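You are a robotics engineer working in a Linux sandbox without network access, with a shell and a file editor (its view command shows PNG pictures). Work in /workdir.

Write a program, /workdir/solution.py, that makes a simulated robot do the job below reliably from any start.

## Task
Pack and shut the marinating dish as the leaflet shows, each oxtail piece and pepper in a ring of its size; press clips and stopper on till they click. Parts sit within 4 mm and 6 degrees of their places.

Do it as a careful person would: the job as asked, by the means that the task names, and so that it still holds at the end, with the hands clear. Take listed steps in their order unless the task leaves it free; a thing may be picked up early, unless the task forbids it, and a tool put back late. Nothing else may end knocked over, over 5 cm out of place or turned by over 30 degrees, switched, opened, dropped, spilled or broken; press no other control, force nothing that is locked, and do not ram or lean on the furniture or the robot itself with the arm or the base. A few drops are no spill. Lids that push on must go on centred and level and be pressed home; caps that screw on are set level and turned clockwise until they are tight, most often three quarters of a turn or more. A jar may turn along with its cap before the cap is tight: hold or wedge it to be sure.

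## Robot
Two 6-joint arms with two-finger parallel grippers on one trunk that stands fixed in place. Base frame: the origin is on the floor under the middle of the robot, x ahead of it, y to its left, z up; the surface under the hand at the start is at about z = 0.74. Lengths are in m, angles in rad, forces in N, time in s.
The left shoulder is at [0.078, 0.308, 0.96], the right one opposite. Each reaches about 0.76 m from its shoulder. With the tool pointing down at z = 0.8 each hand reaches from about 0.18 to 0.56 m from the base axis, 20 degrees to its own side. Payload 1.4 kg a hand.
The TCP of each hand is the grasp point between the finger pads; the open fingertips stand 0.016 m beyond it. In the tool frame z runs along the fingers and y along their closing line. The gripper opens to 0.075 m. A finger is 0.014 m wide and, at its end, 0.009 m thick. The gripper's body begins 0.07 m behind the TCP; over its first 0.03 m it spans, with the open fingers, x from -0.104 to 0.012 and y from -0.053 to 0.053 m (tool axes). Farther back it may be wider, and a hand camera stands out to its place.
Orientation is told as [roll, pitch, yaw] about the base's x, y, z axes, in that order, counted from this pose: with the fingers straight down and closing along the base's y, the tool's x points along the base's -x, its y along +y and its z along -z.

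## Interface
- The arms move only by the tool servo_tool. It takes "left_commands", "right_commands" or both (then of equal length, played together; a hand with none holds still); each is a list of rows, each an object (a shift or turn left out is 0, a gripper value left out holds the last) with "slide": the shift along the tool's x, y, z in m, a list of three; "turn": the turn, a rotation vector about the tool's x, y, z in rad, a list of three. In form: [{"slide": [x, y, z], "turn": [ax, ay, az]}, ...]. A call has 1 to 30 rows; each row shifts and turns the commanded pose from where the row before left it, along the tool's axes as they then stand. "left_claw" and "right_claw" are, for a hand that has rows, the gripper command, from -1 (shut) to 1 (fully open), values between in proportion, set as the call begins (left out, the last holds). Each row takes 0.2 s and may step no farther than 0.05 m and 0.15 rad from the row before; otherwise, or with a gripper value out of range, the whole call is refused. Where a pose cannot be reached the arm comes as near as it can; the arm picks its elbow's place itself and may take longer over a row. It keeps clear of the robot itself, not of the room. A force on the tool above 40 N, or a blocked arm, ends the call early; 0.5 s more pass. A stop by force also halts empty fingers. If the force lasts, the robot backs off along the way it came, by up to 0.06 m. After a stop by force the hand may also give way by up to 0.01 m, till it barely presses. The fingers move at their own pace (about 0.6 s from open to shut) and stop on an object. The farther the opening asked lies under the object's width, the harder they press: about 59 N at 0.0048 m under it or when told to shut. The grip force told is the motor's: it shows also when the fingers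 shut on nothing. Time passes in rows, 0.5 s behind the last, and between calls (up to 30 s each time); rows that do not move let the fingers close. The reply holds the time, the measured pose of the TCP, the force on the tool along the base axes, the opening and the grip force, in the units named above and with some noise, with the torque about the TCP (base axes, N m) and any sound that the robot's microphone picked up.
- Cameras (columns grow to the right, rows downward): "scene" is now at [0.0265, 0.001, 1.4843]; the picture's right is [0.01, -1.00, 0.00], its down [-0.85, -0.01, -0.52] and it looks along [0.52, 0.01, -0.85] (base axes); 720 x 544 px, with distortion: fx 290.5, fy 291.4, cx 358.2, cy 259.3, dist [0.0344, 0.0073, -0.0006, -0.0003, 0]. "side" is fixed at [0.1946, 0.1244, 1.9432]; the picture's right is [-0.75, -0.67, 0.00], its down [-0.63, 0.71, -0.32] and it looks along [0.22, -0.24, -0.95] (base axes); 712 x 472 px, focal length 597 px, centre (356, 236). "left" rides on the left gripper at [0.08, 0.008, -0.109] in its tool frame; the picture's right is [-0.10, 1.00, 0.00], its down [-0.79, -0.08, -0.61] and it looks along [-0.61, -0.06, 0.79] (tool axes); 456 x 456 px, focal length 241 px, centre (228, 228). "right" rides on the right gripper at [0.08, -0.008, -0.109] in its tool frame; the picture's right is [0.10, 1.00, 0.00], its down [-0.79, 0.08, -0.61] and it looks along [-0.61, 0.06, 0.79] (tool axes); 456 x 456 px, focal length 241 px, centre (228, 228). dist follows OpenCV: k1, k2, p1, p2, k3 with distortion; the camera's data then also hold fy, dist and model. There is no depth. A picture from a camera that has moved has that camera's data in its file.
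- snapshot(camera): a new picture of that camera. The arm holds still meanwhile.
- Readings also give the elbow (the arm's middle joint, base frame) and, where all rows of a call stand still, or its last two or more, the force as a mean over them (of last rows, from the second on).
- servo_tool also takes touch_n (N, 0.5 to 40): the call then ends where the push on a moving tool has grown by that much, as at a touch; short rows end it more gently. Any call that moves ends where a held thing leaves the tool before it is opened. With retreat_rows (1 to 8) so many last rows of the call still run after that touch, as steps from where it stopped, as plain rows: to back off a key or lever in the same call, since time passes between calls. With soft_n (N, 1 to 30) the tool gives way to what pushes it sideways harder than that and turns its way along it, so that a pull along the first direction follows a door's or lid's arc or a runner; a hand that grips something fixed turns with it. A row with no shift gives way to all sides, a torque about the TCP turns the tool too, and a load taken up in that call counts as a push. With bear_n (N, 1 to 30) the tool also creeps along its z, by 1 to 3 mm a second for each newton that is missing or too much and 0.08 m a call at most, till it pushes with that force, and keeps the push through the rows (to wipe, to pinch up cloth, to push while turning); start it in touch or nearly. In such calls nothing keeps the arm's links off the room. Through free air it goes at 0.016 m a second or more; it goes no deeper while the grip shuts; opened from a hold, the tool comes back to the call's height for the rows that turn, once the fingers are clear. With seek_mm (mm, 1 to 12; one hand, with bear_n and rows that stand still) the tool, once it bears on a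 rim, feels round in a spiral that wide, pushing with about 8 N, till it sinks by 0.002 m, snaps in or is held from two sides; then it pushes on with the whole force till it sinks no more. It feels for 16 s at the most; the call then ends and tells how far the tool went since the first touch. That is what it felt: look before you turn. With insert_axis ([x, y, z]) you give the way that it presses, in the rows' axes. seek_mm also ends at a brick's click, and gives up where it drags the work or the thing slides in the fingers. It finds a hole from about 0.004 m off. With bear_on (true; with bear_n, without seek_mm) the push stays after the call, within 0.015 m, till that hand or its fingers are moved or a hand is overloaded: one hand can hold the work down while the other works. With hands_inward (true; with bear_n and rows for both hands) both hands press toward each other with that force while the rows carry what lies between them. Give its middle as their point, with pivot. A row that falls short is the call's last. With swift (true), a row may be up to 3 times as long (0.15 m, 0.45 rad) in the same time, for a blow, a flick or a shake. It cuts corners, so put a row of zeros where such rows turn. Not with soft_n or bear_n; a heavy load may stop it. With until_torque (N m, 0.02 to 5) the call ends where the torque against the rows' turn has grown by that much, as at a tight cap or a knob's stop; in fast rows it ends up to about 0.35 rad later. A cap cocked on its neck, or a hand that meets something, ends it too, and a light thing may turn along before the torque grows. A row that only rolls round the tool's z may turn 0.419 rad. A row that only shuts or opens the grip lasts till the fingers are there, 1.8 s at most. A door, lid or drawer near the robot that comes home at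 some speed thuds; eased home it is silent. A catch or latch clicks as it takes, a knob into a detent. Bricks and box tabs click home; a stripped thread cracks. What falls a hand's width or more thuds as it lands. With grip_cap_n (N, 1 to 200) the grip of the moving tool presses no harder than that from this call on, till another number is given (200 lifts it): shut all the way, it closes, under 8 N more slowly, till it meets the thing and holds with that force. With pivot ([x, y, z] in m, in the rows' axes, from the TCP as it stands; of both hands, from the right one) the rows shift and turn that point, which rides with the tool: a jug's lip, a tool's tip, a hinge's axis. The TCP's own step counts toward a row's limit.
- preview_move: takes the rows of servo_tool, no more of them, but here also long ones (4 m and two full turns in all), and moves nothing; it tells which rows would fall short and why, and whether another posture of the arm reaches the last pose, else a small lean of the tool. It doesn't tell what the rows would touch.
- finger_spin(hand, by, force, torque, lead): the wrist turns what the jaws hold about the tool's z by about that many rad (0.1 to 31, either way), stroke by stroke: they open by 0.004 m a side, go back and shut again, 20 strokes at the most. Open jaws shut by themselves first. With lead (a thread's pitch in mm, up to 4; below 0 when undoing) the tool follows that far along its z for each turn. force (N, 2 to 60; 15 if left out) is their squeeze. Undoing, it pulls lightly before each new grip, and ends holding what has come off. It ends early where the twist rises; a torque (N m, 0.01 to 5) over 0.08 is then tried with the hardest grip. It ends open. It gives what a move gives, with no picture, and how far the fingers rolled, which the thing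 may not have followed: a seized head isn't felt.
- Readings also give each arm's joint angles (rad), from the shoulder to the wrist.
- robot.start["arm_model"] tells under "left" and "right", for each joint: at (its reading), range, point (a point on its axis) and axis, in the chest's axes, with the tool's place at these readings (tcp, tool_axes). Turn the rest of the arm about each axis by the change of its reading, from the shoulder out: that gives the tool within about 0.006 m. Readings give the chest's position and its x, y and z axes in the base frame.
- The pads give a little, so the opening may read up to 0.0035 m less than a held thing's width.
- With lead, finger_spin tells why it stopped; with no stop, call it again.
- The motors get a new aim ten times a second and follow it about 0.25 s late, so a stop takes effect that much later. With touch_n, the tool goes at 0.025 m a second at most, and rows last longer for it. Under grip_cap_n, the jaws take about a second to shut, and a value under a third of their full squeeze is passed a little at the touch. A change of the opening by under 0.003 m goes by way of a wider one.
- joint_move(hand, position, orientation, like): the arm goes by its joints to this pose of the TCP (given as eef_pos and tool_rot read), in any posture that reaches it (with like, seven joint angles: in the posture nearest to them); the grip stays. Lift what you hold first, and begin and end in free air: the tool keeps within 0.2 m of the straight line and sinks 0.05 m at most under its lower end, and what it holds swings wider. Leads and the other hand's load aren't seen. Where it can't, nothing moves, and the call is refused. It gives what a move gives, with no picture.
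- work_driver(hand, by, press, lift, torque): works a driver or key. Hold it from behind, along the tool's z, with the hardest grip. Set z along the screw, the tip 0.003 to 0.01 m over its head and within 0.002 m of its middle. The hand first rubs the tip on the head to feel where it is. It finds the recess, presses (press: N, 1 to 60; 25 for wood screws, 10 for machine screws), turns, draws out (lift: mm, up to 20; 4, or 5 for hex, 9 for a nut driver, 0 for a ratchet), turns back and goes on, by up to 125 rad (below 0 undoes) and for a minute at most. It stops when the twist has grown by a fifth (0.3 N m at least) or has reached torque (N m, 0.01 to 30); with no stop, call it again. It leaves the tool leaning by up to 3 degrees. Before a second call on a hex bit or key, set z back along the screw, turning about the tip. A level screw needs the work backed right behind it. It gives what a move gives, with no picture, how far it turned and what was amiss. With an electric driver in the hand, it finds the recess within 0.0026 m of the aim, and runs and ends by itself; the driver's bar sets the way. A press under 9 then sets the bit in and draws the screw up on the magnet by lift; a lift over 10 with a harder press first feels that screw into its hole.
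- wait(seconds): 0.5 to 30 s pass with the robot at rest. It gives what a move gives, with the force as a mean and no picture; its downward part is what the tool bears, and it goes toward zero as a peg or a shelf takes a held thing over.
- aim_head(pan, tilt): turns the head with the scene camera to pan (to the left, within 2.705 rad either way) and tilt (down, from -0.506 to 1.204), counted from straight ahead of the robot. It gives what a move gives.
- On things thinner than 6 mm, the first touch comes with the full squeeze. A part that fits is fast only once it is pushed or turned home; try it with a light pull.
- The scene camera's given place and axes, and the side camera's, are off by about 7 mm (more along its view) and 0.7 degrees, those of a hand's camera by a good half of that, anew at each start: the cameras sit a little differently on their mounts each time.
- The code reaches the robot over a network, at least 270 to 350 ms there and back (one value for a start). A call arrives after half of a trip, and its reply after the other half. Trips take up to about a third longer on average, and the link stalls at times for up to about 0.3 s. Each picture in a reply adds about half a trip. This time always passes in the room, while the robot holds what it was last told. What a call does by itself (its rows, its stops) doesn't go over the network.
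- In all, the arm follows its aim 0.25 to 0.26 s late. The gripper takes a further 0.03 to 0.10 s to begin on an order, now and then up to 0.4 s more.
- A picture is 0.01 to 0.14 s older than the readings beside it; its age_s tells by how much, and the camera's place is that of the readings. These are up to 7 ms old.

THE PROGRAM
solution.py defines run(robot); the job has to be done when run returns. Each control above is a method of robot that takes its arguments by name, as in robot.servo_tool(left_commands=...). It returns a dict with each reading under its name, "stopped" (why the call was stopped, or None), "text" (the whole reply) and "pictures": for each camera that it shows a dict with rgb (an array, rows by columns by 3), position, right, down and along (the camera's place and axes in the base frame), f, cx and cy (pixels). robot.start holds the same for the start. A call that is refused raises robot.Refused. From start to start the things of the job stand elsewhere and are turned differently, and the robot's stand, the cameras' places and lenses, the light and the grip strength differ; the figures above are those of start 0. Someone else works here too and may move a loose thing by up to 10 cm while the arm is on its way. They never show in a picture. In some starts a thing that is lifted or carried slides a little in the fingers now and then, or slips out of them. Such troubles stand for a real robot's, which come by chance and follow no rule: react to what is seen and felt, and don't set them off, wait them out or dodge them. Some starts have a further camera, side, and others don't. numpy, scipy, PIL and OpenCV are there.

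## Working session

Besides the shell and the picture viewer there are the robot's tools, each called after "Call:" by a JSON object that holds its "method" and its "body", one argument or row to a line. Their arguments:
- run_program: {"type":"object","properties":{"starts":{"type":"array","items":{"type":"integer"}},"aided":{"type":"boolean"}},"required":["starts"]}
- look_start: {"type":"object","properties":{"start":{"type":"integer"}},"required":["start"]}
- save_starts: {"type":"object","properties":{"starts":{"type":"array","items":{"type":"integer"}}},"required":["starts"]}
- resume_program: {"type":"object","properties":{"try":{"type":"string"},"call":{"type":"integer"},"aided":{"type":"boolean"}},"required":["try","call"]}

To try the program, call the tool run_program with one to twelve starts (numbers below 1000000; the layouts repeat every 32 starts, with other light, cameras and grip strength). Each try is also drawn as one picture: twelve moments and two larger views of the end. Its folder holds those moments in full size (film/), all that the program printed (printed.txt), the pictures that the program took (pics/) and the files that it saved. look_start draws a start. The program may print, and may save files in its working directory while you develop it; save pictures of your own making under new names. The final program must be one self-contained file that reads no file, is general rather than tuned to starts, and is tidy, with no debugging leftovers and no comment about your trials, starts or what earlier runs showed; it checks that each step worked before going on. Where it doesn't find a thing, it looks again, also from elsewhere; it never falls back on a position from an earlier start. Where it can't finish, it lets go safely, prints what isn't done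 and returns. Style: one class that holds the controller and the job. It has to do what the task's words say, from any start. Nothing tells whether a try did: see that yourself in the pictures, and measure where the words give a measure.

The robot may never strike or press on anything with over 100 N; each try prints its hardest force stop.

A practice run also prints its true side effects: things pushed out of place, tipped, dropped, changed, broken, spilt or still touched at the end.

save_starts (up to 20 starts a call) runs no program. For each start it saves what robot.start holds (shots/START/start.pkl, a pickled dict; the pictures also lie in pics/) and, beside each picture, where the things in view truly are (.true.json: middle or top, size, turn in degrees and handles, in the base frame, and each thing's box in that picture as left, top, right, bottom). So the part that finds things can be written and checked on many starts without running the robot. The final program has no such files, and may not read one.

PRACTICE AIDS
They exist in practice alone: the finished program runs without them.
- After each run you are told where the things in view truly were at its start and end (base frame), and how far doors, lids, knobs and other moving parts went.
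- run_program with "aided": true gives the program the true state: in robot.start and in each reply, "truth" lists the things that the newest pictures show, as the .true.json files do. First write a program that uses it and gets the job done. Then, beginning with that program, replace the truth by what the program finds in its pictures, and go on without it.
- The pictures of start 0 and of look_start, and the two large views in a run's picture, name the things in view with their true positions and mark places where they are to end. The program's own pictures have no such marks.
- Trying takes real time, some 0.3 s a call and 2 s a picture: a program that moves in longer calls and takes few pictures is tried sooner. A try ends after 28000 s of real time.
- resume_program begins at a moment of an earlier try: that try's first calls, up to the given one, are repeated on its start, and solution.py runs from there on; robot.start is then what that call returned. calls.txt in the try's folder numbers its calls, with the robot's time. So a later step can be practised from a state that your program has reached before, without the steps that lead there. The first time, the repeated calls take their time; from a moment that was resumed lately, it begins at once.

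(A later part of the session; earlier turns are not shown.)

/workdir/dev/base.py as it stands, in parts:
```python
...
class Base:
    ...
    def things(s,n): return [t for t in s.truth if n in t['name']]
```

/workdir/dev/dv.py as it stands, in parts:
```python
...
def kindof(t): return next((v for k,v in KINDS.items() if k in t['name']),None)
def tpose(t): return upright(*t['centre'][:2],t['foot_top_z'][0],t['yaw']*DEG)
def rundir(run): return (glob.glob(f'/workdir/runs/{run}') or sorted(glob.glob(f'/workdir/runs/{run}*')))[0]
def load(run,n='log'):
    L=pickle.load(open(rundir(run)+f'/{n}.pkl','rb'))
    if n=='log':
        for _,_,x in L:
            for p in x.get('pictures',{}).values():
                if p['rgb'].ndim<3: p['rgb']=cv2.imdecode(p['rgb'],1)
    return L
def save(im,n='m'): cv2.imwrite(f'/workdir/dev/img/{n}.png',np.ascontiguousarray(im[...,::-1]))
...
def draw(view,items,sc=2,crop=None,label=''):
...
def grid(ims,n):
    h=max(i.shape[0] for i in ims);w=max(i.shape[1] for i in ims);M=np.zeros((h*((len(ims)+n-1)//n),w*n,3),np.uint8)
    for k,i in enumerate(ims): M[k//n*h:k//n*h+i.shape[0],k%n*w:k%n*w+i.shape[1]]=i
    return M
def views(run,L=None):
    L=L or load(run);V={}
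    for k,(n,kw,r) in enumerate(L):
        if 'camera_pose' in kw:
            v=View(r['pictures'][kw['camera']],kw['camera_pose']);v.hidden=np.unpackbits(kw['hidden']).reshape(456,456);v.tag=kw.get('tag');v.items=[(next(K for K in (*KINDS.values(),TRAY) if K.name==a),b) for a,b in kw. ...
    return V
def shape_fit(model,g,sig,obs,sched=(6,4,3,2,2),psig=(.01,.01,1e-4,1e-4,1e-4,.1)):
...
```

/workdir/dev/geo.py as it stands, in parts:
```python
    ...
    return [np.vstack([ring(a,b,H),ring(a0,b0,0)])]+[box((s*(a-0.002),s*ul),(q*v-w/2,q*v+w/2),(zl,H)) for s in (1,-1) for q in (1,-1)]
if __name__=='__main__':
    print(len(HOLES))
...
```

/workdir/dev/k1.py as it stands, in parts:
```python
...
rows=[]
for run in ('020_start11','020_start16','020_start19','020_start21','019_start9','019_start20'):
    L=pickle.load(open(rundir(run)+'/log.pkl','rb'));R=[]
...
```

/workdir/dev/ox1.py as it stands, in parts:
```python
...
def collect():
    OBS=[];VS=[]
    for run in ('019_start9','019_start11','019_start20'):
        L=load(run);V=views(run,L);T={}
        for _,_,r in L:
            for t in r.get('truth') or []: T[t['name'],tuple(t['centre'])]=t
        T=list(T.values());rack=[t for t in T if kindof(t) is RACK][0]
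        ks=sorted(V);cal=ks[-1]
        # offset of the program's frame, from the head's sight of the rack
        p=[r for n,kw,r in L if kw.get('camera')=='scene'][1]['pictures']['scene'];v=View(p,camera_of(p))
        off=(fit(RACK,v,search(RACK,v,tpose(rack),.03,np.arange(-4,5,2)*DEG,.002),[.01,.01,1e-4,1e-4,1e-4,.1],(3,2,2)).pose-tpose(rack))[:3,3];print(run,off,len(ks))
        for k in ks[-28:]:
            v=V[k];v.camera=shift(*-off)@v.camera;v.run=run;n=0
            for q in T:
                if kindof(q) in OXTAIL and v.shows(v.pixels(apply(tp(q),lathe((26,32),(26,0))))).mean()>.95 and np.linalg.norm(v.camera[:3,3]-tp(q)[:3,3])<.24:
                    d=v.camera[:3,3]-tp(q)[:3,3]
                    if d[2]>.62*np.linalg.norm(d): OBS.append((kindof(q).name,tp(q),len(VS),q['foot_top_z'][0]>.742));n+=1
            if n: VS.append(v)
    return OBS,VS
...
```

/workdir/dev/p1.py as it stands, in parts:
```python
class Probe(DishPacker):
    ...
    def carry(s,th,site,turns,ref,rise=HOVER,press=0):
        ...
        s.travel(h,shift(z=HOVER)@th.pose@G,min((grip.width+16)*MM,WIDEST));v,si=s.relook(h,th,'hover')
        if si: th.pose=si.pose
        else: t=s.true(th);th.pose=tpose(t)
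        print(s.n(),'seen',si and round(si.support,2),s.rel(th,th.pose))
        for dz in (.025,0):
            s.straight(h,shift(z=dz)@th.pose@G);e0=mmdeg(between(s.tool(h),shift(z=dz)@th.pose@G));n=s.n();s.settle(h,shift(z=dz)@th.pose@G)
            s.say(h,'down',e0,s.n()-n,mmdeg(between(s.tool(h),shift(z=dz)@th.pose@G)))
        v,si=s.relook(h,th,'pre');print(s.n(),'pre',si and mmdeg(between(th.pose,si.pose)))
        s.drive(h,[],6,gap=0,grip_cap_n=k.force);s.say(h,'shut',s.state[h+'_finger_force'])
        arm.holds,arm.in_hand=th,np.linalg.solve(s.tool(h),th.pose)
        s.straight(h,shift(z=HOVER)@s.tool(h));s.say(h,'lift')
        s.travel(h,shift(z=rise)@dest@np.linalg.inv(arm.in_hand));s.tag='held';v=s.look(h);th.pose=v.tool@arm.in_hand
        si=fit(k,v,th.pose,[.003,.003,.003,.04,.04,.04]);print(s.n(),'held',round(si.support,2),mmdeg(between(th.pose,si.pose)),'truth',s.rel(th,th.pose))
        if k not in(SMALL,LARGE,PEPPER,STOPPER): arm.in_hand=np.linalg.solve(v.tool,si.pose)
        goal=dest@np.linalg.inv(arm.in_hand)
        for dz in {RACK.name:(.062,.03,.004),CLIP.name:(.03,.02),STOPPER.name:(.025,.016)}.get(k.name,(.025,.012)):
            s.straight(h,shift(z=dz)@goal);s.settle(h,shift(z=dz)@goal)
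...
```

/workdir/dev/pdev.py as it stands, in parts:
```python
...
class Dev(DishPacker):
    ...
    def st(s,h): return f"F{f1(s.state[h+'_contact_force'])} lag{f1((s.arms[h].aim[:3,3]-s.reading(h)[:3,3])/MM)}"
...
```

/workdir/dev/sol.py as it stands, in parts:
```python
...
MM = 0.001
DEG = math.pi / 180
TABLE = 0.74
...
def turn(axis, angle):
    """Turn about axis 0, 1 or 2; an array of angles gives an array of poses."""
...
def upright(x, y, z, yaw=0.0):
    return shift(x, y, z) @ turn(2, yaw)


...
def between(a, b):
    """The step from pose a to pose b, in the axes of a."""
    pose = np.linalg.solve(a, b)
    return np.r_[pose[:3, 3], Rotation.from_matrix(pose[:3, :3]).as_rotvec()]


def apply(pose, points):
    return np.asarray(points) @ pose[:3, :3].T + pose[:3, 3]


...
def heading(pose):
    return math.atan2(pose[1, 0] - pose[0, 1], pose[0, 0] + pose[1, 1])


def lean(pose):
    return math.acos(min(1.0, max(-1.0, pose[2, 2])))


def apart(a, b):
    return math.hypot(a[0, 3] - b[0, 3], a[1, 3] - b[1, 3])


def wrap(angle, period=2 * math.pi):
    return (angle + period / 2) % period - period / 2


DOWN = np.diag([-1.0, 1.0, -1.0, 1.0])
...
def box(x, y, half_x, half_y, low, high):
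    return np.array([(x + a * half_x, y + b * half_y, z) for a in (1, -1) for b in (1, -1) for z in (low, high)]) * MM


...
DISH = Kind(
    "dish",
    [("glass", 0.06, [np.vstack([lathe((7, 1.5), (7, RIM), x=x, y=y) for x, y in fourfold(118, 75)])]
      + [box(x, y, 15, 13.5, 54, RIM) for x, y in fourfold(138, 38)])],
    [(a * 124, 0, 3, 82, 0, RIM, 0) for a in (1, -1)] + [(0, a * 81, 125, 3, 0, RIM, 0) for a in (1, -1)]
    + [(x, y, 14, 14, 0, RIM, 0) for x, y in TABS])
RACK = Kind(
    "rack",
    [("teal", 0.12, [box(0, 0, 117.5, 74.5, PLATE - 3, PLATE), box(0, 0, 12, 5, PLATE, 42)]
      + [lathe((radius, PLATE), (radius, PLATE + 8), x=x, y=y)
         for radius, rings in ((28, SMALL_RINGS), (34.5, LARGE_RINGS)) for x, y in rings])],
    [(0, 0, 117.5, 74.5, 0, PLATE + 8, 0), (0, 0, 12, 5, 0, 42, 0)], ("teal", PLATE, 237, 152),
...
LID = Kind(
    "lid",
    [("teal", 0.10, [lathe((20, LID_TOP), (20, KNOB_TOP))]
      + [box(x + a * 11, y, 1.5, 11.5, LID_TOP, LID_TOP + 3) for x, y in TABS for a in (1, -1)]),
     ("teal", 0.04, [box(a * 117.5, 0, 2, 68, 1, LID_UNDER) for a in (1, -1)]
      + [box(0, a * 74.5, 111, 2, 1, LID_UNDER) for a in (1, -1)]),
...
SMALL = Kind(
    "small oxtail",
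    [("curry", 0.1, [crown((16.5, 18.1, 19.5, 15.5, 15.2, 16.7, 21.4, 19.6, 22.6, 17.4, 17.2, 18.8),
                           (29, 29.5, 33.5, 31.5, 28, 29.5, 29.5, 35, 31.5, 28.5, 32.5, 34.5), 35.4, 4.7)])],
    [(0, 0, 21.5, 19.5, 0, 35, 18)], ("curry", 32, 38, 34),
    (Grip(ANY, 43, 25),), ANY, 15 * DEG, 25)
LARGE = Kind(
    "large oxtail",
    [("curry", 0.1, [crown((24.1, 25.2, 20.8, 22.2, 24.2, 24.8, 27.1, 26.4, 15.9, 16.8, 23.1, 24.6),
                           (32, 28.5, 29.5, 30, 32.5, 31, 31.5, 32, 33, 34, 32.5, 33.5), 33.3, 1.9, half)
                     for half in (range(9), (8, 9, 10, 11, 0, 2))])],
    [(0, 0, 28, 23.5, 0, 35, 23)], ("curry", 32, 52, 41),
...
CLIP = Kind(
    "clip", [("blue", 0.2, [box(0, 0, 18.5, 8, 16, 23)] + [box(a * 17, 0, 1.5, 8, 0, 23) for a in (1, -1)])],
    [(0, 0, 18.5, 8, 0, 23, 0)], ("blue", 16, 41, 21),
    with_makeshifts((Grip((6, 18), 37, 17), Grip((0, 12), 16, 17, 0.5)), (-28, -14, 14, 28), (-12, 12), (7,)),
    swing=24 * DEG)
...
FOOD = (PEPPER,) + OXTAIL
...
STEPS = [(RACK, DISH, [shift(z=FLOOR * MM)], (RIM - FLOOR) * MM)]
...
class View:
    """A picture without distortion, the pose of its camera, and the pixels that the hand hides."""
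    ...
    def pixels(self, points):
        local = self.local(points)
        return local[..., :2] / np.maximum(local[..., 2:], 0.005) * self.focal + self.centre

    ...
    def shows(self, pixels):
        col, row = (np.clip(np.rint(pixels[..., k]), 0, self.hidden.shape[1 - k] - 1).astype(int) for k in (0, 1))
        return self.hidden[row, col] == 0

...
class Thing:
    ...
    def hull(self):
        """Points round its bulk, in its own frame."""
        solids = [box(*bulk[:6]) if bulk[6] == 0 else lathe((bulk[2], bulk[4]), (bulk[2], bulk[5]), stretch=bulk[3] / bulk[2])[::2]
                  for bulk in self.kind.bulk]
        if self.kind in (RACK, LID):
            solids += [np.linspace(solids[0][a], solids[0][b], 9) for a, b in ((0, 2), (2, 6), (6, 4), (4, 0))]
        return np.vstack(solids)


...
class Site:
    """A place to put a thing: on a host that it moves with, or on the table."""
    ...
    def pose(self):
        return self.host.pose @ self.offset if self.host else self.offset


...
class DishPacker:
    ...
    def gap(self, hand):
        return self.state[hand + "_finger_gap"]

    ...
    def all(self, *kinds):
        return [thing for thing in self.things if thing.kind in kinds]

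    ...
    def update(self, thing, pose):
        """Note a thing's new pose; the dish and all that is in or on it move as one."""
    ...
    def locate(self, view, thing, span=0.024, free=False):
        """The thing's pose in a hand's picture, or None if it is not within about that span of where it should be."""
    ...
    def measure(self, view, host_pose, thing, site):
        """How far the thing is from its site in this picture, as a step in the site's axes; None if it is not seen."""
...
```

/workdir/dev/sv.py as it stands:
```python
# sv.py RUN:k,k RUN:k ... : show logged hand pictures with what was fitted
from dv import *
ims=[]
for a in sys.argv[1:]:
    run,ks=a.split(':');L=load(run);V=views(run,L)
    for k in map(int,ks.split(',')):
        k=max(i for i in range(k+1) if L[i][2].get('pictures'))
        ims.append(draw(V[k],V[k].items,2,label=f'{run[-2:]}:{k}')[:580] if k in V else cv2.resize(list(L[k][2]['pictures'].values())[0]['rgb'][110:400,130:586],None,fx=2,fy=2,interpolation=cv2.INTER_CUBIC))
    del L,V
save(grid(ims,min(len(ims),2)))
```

View /workdir/dev/img/m.png

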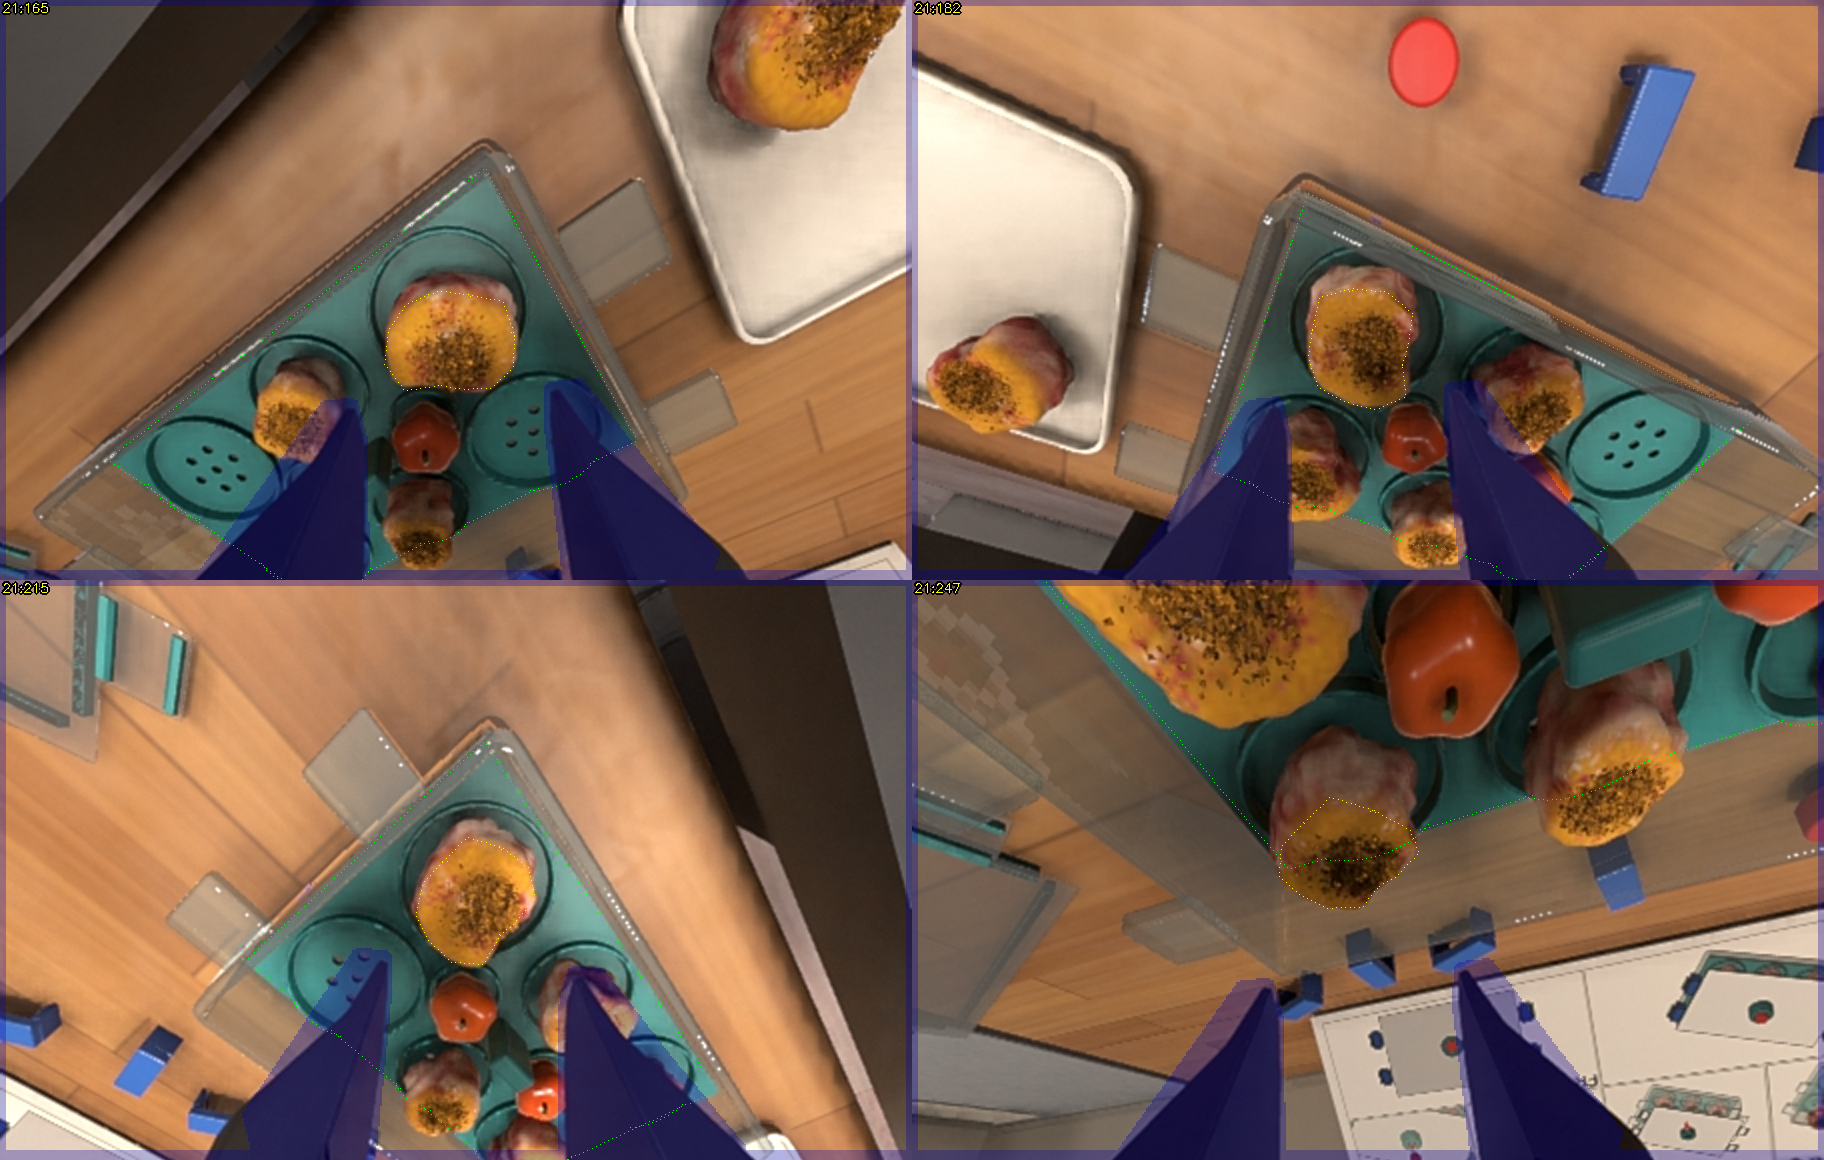

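```bash
cd /workdir/dev; cat > b3.py <<'EOF'
# benchmark: food that stands in the rack, relative to the rack, in all hand pictures with an empty hand
from dv import *
import sol
def tp(t):
    P=tpose(t);return P@turn(2,math.pi/2) if kindof(t) in (CLIP,LARGE,SMALL) else P
def cases(runs):
  for run in runs:
    L=load(run);V=views(run,L);T={}
    for k,v in V.items():
        gap=[x[2][v.hand+'_finger_gap'] for x in L[:k+1] if v.hand+'_finger_gap' in x[2]][-1];frc=[x[2][v.hand+'_finger_force'] for x in L[:k+1] if v.hand+'_finger_force' in x[2]][-1]
        rk=[t for t in v.truth or [] if kindof(t) is RACK];ds=[t for t in v.truth or [] if kindof(t) is DISH];K=[a for a,b in v.items]
        if not(rk and ds and RACK in K and abs(rk[0]['foot_top_z'][0]-.746)<.001 and apart(tp(rk[0]),tp(ds[0]))<.01) or frc>3: continue
        E=v.items[K.index(RACK)][1];H=tp(rk[0]);H=H@turn(2,math.pi*round(wrap(heading(E)-heading(H))/math.pi));D=tp(ds[0]);D=D@turn(2,math.pi*round(wrap(heading(E)-heading(D))/math.pi))
        F=[(kindof(t),tp(t),j) for j,t in enumerate(v.truth) if kindof(t) in FOOD and abs(t['foot_top_z'][0]-.753)<.0015 and t['tilt']<2 and (abs(between(H,tp(t))[:2])<(.11,.07)).all()]
        if F: yield run,k,v,H,D,E,F
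if __name__=='__main__':
  C=list(cases(sys.argv[1:]))
  for c in C: c[2].maps={}
  pickle.dump([(r,k,dict(rgb=v.rgb,f=v.focal,cx=v.centre[0]+.5,cy=v.centre[1]+.5),v.camera,v.hidden,v.tool,H,D,E,F and [(a.name,b) for a,b,j in F]) for r,k,v,H,D,E,F in C],open('foodobs.pkl','wb'));print(len(C),[(c[0],c[1]) for c in C])
EOF
python b3.py 023_start11 023_start21 018_start16 018_start21 017_start21 017_start16 014_start11 014_start21 2>&1 | tail -3 | cut -c1-1500
```

```text
46 [('023_start11', 116), ('023_start11', 136), ('023_start11', 153), ('023_start11', 166), ('023_start11', 184), ('023_start11', 201), ('023_start11', 215), ('023_start11', 233), ('023_start11', 253), ('023_start11', 266), ('023_start21', 78), ('023_start21', 97), ('023_start21', 112), ('023_start21', 131), ('023_start21', 148), ('023_start21', 165), ('023_start21', 182), ('023_start21', 195), ('023_start21', 215), ('023_start21', 228), ('023_start21', 247), ('023_start21', 252), ('023_start21', 262), ('023_start21', 264), ('023_start21', 275), ('023_start21', 287), ('018_start16', 122), ('018_start16', 139), ('018_start16', 176), ('018_start16', 194), ('018_start16', 248), ('018_start16', 268), ('018_start16', 286), ('018_start16', 334), ('018_start16', 352), ('018_start21', 76), ('018_start21', 95), ('018_start21', 113), ('018_start21', 130), ('018_start21', 149), ('018_start21', 166), ('018_start21', 183), ('018_start21', 233), ('018_start21', 261), ('018_start21', 280), ('018_start21', 326)]
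```

```bash
cd /workdir/dev; cat > b4.py <<'EOF'
from dv import *
import sol
KN={k.name:k for k in FOOD}
def obs():
  for r,k,pic,cam,hid,tool,H,D,E,F in pickle.load(open('foodobs.pkl','rb')):
    v=View(pic,cam);v.hidden=hid;v.tool=tool;yield r,k,v,H,D,E,[(KN[a],b) for a,b in F]
def scene(H,D,E,F,rng):
    s=object.__new__(DishPacker);s.arms={};O=upright(E[0,3],E[1,3],H[2,3],heading(E))@np.linalg.inv(H)
    dish=Thing(DISH,O@D);rack=Thing(RACK,O@H,seat=Site(dish,STEPS[0][2][0],final=True));s.things=[dish,rack]
    for kind,P in F:
        seat=min(next(st[2] for st in STEPS if st[0] is kind),key=lambda S:apart(H@S,P))
        s.things.append(Thing(kind,O@H@seat@turn(2,heading(P)-heading(H)+rng.normal(0,.1)),seat=Site(rack,seat,final=True)))
    return s,rack
if __name__=='__main__':
  rng=np.random.default_rng(0);R=[]
  for r,k,v,H,D,E,F in obs():
    s,rack=scene(H,D,E,F,rng);P=s.locate(v,rack)
    if P is None: print(r,k,'rack NONE');continue
    s.update(rack,P)
    for th,(kind,T) in zip(s.things[2:],F):
        if apart(H@th.seat.offset,T)>.008: continue
        px=v.pixels(apply(th.pose,th.hull()))
        if v.shows(px).mean()<.85: continue
        m=s.measure(v,P,th,th.seat)
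        if m is None: print(r,k,kind.name,'NONE');continue
        est=np.linalg.solve(th.seat.pose(),th.pose);tr=np.linalg.solve(H@th.seat.offset,T);e=(est-tr)[:2,3]/MM
        d=apply(np.linalg.inv(th.seat.pose()),v.camera[:3,3]);sl=math.atan2(np.hypot(*d[:2]),d[2]-.03)/DEG;u=d[:2]/np.hypot(*d[:2])
        R.append((r,k,FOOD.index(kind),sl,e@u,e@(-u[1],u[0]),wrap(heading(est)-heading(tr))/DEG,*e,hash((r,*np.round(T[:2,3],3))),*(turn(2,-heading(tr))[:2,:2]@e)))
  A=np.array([x[2:] for x in R],float)
  for i,kind in enumerate(FOOD):
    for lo,hi in ((0,25),(25,40),(40,52),(52,90)):
        a=A[(A[:,0]==i)&(A[:,1]>=lo)&(A[:,1]<hi)]
        if len(a): print(kind.name,lo,hi,len(a),'toward cam/across mean',a[:,2:4].mean(0).round(1),'std',a[:,2:4].std(0).round(1),'yaw>20:',(abs(a[:,4])>20).sum() if i else '','own frame',a[:,8:].mean(0).round(1),a[:,8:].std(0).round(1))
    a=A[(A[:,0]==i)&(A[:,1]<52)];w=np.vstack([(g-g.mean(0))*math.sqrt(len(g)/(len(g)-1)) for h in set(a[:,7]) for g in [a[a[:,7]==h][:,5:7]] if len(g)>1]);print('  within',len(w),w.std(0).round(2))
  for x in R:
    if np.hypot(x[4],x[5])>2.6: print(x[0],x[1],np.round(x[2:7],1))
EOF
python b4.py
```

```text
pepper 0 25 12 toward cam/across mean [-0.7 -0.2] std [0.7 0.5] yaw>20:  own frame [0.1 0.4] [0.5 0.9]
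pepper 25 40 38 toward cam/across mean [-0.7  0. ] std [0.7 0.6] yaw>20:  own frame [-0.4 -0.1] [0.7 0.8]
pepper 40 52 6 toward cam/across mean [-1.4 -0. ] std [1.1 0.6] yaw>20:  own frame [0.2 1.1] [0.9 1.2]
  within 49 [0.84 0.69]
small oxtail 0 25 3 toward cam/across mean [-0.2 -0.1] std [0.4 0.6] yaw>20: 0 own frame [ 0.5 -0.5] [0.2 0.1]
small oxtail 25 40 13 toward cam/across mean [-0.9 -0.1] std [1.3 1.4] yaw>20: 0 own frame [ 1.1 -0.9] [1.4 0.8]
small oxtail 40 52 10 toward cam/across mean [-0.2 -1.1] std [1.4 0.4] yaw>20: 0 own frame [ 1.1 -1.1] [0.6 0.9]
small oxtail 52 90 1 toward cam/across mean [-0.4 -1.7] std [0. 0.] yaw>20: 0 own frame [ 0.  -1.7] [0. 0.]
  within 17 [0.82 0.91]
large oxtail 0 25 20 toward cam/across mean [-0.2  0.1] std [0.7 0.9] yaw>20: 0 own frame [ 0.2 -0.5] [0.8 0.7]
large oxtail 25 40 9 toward cam/across mean [ 0.1 -0.3] std [0.4 0.9] yaw>20: 0 own frame [ 0.  -0.2] [0.5 0.8]
large oxtail 40 52 3 toward cam/across mean [-0.7  0.5] std [0.5 1.2] yaw>20: 0 own frame [ 0.5 -0.7] [1.2 0.5]
  within 3 [1.13 0.08]
023_start21 148 [ 1.  29.5 -0.3  3.6 -7.6]
023_start21 195 [ 1.  47.9 -2.7 -1.4  4.5]
023_start21 247 [ 1.  51.6 -2.3 -1.3  7.9]
023_start21 252 [ 1.  35.7 -2.8 -1.1  0.5]
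023_start21 252 [ 0.  42.8 -3.3  0.5  5.7]
023_start21 287 [ 1.  26.2  1.9 -2.  -9.3]
```

```bash
cd /workdir/dev; cat > t29.py <<'EOF'
from dv import *
def rd(x,h):
    r,p,y=x[h+'_tool_rot'];return upright(*x[h+'_eef_pos'],y)@turn(1,p)@turn(0,r)@DOWN
for run,h,ks in (('023_start11','left',(33,34,36,38,40,42,64,65,67,69,72)),('023_start19','left',(36,37,39,42,75,76,78,81)),('023_start21','left',(33,34,36,39))):
    L=pickle.load(open(rundir(run)+'/log.pkl','rb'));prev=None
    for k in ks:
        x=L[k][2];T=rd(x,h)
        if prev is not None:
            d=between(prev,T);R=prev[:3,:3];print(run,k,'shift',(R@d[:3]/MM).round(1),'turn',(R@d[3:]/DEG).round(2),'F',x[h+'_contact_force'],'M',x[h+'_torque'])
        prev=T
EOF
python t29.py
```

```text
023_start11 34 shift [ 1.4 -4.5 -9.4] turn [-1.2  -0.17 -0.02] F [1.0, -1.2, 0.5] M [-0.24, 0.17, -0.07]
023_start11 36 shift [-0.7 -0.2  2. ] turn [0.4  0.06 0.1 ] F [1.3, -1.2, -1.2] M [0.0, 0.03, 0.0]
023_start11 38 shift [ 4.   5.8 -1.4] turn [ 1.21 -1.01  0.31] F [-0.5, -0.7, -1.8] M [0.0, 0.04, 0.0]
023_start11 40 shift [5.5 1.7 4.9] turn [ 0.01 -0.85  0.5 ] F [-1.3, 1.4, -1.5] M [-0.01, -0.03, 0.01]
023_start11 42 shift [-4.5  1.4 -1.8] turn [ 0.33  1.3  -0.29] F [0.3, -1.5, -1.4] M [-0.05, 0.04, 0.0]
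023_start11 64 shift [-9.  -4.9  4.7] turn [-3.46  3.96 88.45] F [-1.7, 1.6, -1.1] M [-0.02, 0.05, 0.01]
023_start11 65 shift [ 2.5 -4.6 -8.9] turn [-1.64 -0.06  0.01] F [-0.5, -0.7, 0.7] M [-0.15, 0.11, -0.04]
023_start11 67 shift [ 1.2  6.7 -8.2] turn [1.75 0.06 0.01] F [1.0, -1.5, -1.4] M [0.03, 0.02, 0.0]
023_start11 69 shift [ -1.8  -3.8 -27.3] turn [-0.34  0.06  0.17] F [-0.1, 1.1, -1.2] M [0.02, -0.01, 0.01]
023_start11 72 shift [ -1.   -0.9 -13.9] turn [-0.62  0.05  0.01] F [1.4, -0.6, 1.7] M [-0.23, 0.17, -0.02]
023_start19 37 shift [  1.3  -0.1 -13.6] turn [-0.18 -0.15  0.18] F [0.6, -0.6, -0.7] M [0.03, 0.0, 0.01]
023_start19 39 shift [  0.4   0.2 -29.9] turn [-0.12 -0.21  0.09] F [-0.1, 0.9, 0.6] M [-0.03, -0.01, -0.03]
023_start19 42 shift [ 0.2 -1.1 -9.6] turn [-0.11  0.21  0.02] F [-0.8, 1.3, 2.1] M [-0.14, 0.16, 0.04]
023_start19 75 shift [ 2.5 -1.4 44.6] turn [ 23.94 -25.21 -87.96] F [0.2, -2.7, -1.6] M [0.01, 0.01, 0.01]
023_start19 76 shift [ -0.6  -1.3 -12.5] turn [-0.52 -0.16 -0.07] F [1.2, -4.7, -2.6] M [0.03, 0.01, 0.01]
023_start19 78 shift [ -0.7  -2.1 -27.9] turn [-0.12 -0.23 -0.02] F [-0.7, 0.1, -0.6] M [0.0, 0.03, -0.02]
023_start19 81 shift [ -0.9  -0.1 -10.5] turn [-0.4  -0.16 -0.05] F [-0.1, 3.0, 1.7] M [-0.29, 0.18, -0.07]
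023_start21 34 shift [ -0.2  -0.1 -18.4] turn [-0.17 -0.06  0.01] F [-0.7, 0.1, 0.1] M [-0.01, 0.01, -0.02]
023_start21 36 shift [ -0.4   0.7 -26.7] turn [-0.06 -0.   -0.4 ] F [-0.2, -0.4, -1.7] M [0.02, 0.02, 0.0]
023_start21 39 shift [  3.3  -0.7 -13.6] turn [0.22 0.18 0.16] F [-1.0, 0.8, 0.4] M [-0.07, 0.07, 0.0]
```

```bash
cd /workdir/dev; grep -E "hold|PLAN clip" ../runs/022_start11/notes.txt | head -20 | cut -c1-140; python - <<'EOF'
from dv import *
V=views('022_start11');ks=[k for k,v in V.items() if [a for a,b in v.items][:2]==[CLIP,LID]]
ims=[]
for k in (ks[0],ks[2],ks[4],ks[6],ks[9],ks[12]):
    v=V[k];C=v.items[0][1];ims.append(draw(v,v.items[:1],5,(v.pixels(C[:3,3]),58),label=k))
save(grid(ims,3))
EOF
```

```text
142 345s PLAN clip [584.0 -186.1 740.0] right seat [405.3 46.2 786.7] cost 4.6 w37 face 270 tilt 23 spin 180   cpu 2.1
151 366s    hold sup 0.54 c0.37 seen 0.56 h0 gap 35.7 moved [0.5 -1.7 0.1 -0.0 0.0 -0.0] err[9.0 13.3 0.8 0.7]
154 371s    hold sup 0.59 c0.37 seen 0.57 h0 gap 35.9 moved [0.3 -0.2 -0.3 0.0 0.0 0.0] err[8.9 12.9 0.9 -0.3]
157 375s    hold sup 0.43 c0.23 seen 0.58 h0 gap 35.9 moved [-0.3 1.2 -1.8 -0.0 0.0 -0.0] err[9.7 11.0 -1.3 0.4]
164 385s PLAN clip [425.0 -271.7 740.0] right seat [320.0 -228.3 782.8] cost 1.8 w37 face 90 tilt 0 spin 180   cpu 1.1
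173 407s    hold sup 0.60 c0.41 seen 0.50 h0 gap 35.6 moved [-0.7 1.3 -1.2 -0.0 -0.0 -0.0] err[11.6 6.4 0.0 -0.0]
181 425s PLAN clip [500.8 -148.3 740.0] right seat [320.0 -228.3 782.8] cost 2.1 w37 face 270 tilt 0 spin 180   cpu 1.1
190 450s    hold sup 0.69 c0.44 seen 0.51 h0 gap 35.8 moved [0.5 0.0 -2.0 0.0 -0.0 -0.0] err[12.1 9.3 -0.7 -0.0]
193 454s    hold sup 0.81 c0.46 seen 0.52 h0 gap 35.8 moved [-0.4 -1.6 -2.0 0.0 0.0 -0.0] err[12.0 10.9 -2.5 0.6]
196 458s    hold sup 0.89 c0.56 seen 0.52 h0 gap 35.8 moved [0.5 -1.0 -1.4 0.0 -0.0 -0.0] err[11.9 10.8 -4.2 0.2]
201 466s PLAN clip [525.6 -205.2 740.0] right seat [326.8 47.1 785.6] cost 1.7 w37 face 270 tilt 8 spin 180   cpu 0.6
210 487s    hold sup 0.24 c0.21 seen 0.53 h0 gap 35.9 moved [0.0 0.0 -0.0 -0.0 -0.0 0.0] err[9.7 9.4 0.6 -0.0]
213 492s    hold sup 0.76 c0.46 seen 0.53 h0 gap 35.9 moved [0.4 -1.1 -1.8 0.0 -0.0 -0.1] err[8.8 10.6 -0.9 0.0]
216 496s    hold sup 0.51 c0.34 seen 0.53 h0 gap 35.9 moved [0.2 -0.1 -0.3 -0.0 -0.0 -0.0] err[8.8 9.3 -1.8 0.6]
221 504s PLAN clip [421.7 -272.3 740.0] right seat [395.7 -231.3 783.9] cost 1.7 w37 face 90 tilt 0 spin 180   cpu 0.7
230 525s    hold sup 0.52 c0.38 seen 0.50 h0 gap 36.3 moved [-0.2 0.8 -0.7 0.0 -0.0 0.0] err[11.4 9.2 -0.3 0.1]
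238 542s PLAN clip [421.4 -271.0 740.0] right seat [395.7 -231.3 783.9] cost 2.0 w37 face 90 tilt 0 spin 0   cpu 0.7
248 569s    hold sup 0.49 c0.40 seen 0.49 h0 gap 36.0 moved [-0.2 2.1 -0.5 0.0 -0.0 -0.0] err[12.8 8.4 0.3 0.7]
251 574s    hold sup 0.75 c0.49 seen 0.49 h0 gap 36.0 moved [0.5 2.2 -1.9 -0.0 -0.0 -0.0] err[13.5 9.8 -1.6 1.0]
254 578s    hold sup 0.96 c0.57 seen 0.49 h0 gap 36.0 moved [-1.0 1.6 -1.7 -0.0 -0.0 -0.0] err[11.6 11.6 -4.2 0.7]
```

View /workdir/dev/img/m.png

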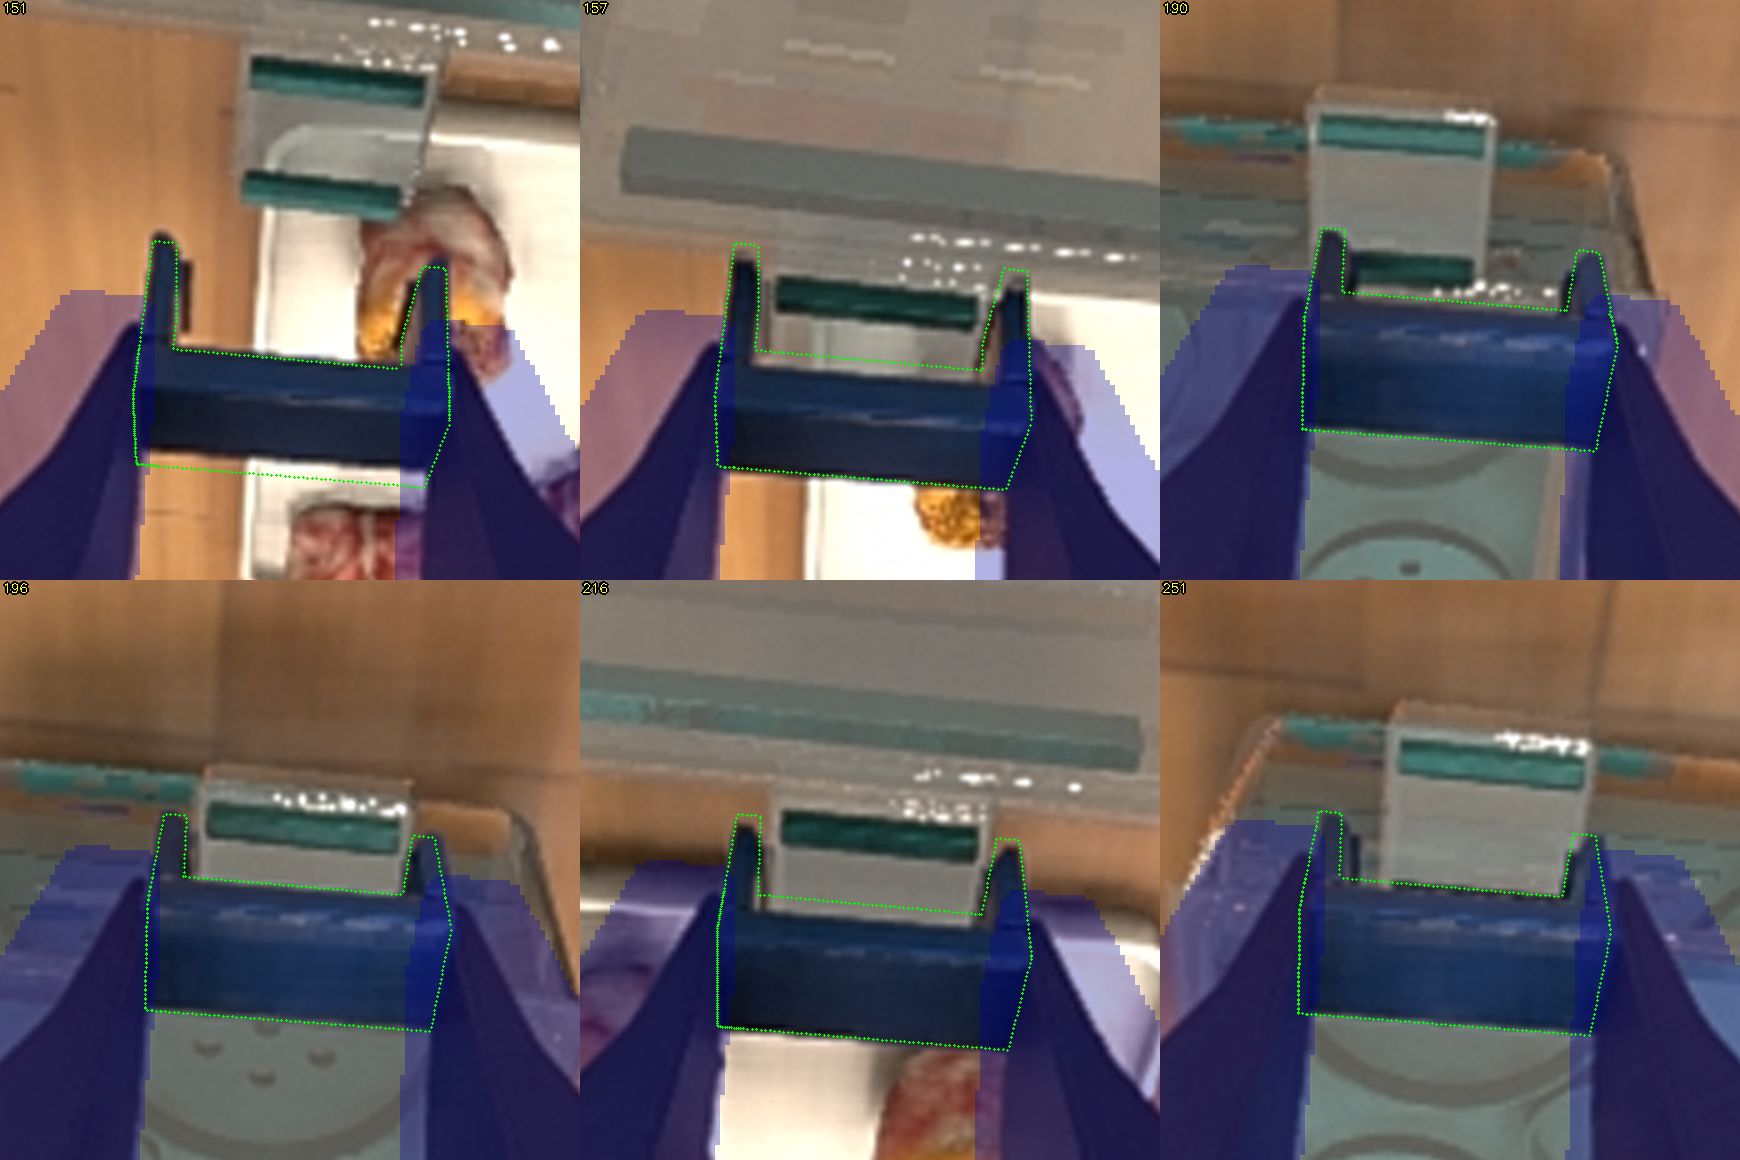

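```bash
cd /workdir/dev; cat > t30.py <<'EOF'
from dv import *
obs=[];tab=[]
for run in ('022_start11','021_start11','020_start11','019_start11','019_start20','019_start9'):
    V=views(run);last=-9
    for k,v in V.items():
        K=[a for a,b in v.items]
        if K[:2]==[CLIP,LID] or K==[CLIP,LID,CLIP]:
            if k-last>12 and lean(v.items[0][1])<.05: obs.append([v.items[0][1],[v]])
            last=k
        elif K[:1]==[CLIP] and abs(v.items[0][1][2,3]-TABLE)<.003: tab.append([v.items[0][1],[v]])
    del V
print(len(obs),len(tab))
def model(g): return [("blue",0.2,[box(0,0,g[0],g[1],g[2],g[3])]+[box(a*(g[0]-g[4]),0,g[4],g[1],g[5],g[3]) for a in (1,-1)])]
for O in (obs,tab,obs+tab):
    O=[[o[0].copy(),o[1]] for o in O]
    g=shape_fit(model,[18.5,8,18,23,1.5,0],np.array([1,1,3,.3,1,.5]),O,(4,3,2,2),(.01,.01,3e-4,1e-4,1e-4,.05))
save(grid([draw(o[1][0],[(replace(CLIP,layers=model(g)),o[0])],4,(o[1][0].pixels(o[0][:3,3]),52)) for o in O[::max(1,len(O)//12)][:12]],4))
EOF
python t30.py
```

```text
12 15
g [18.9  5.9 12.7 23.   1.1 -3.6] med 0.23 535
g [18.3  7.1 14.8 21.6  2.3 -0. ] med 0.16 1057
g [18.2  7.  16.1 22.9  1.3  1.2] med 0.2 1563
```

View /workdir/dev/img/m.png

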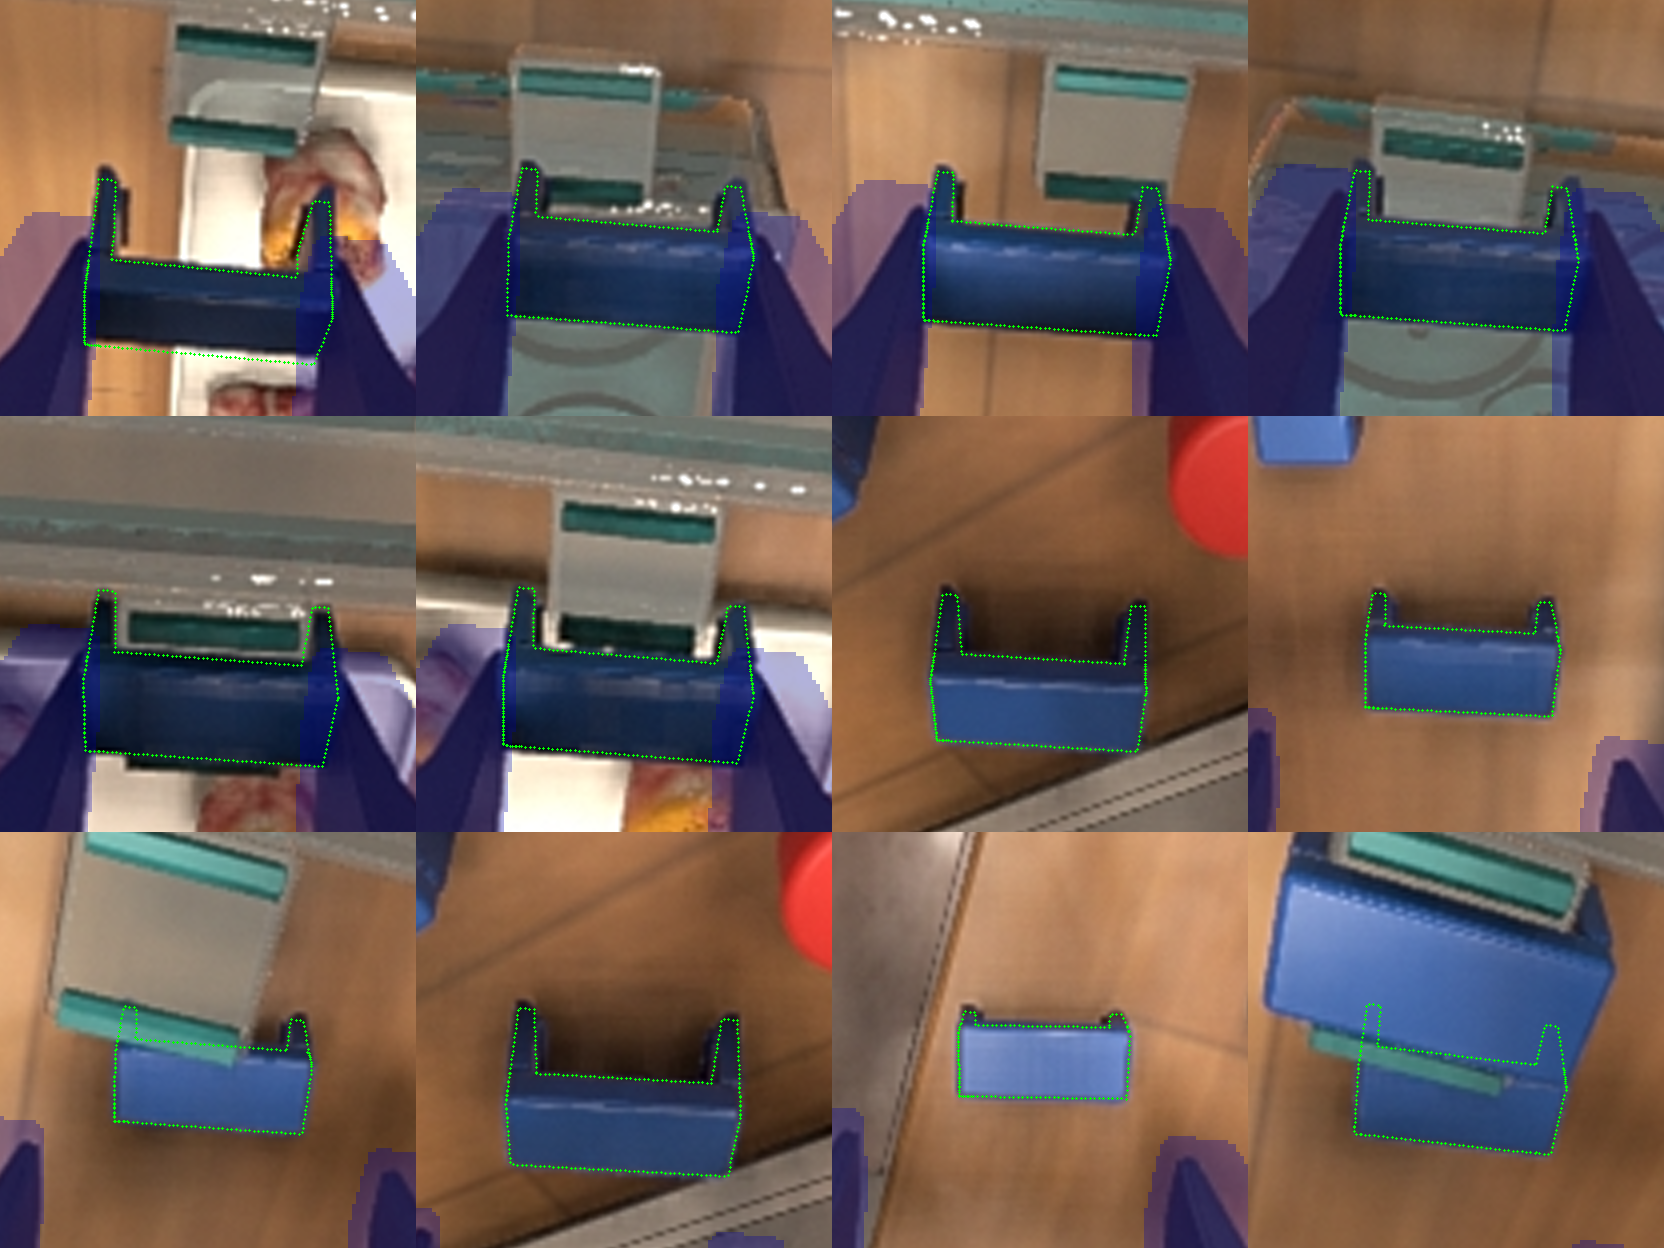

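```bash
cd /workdir/dev; python sv.py 023_start11:94,282
```

```text
(no output)
```

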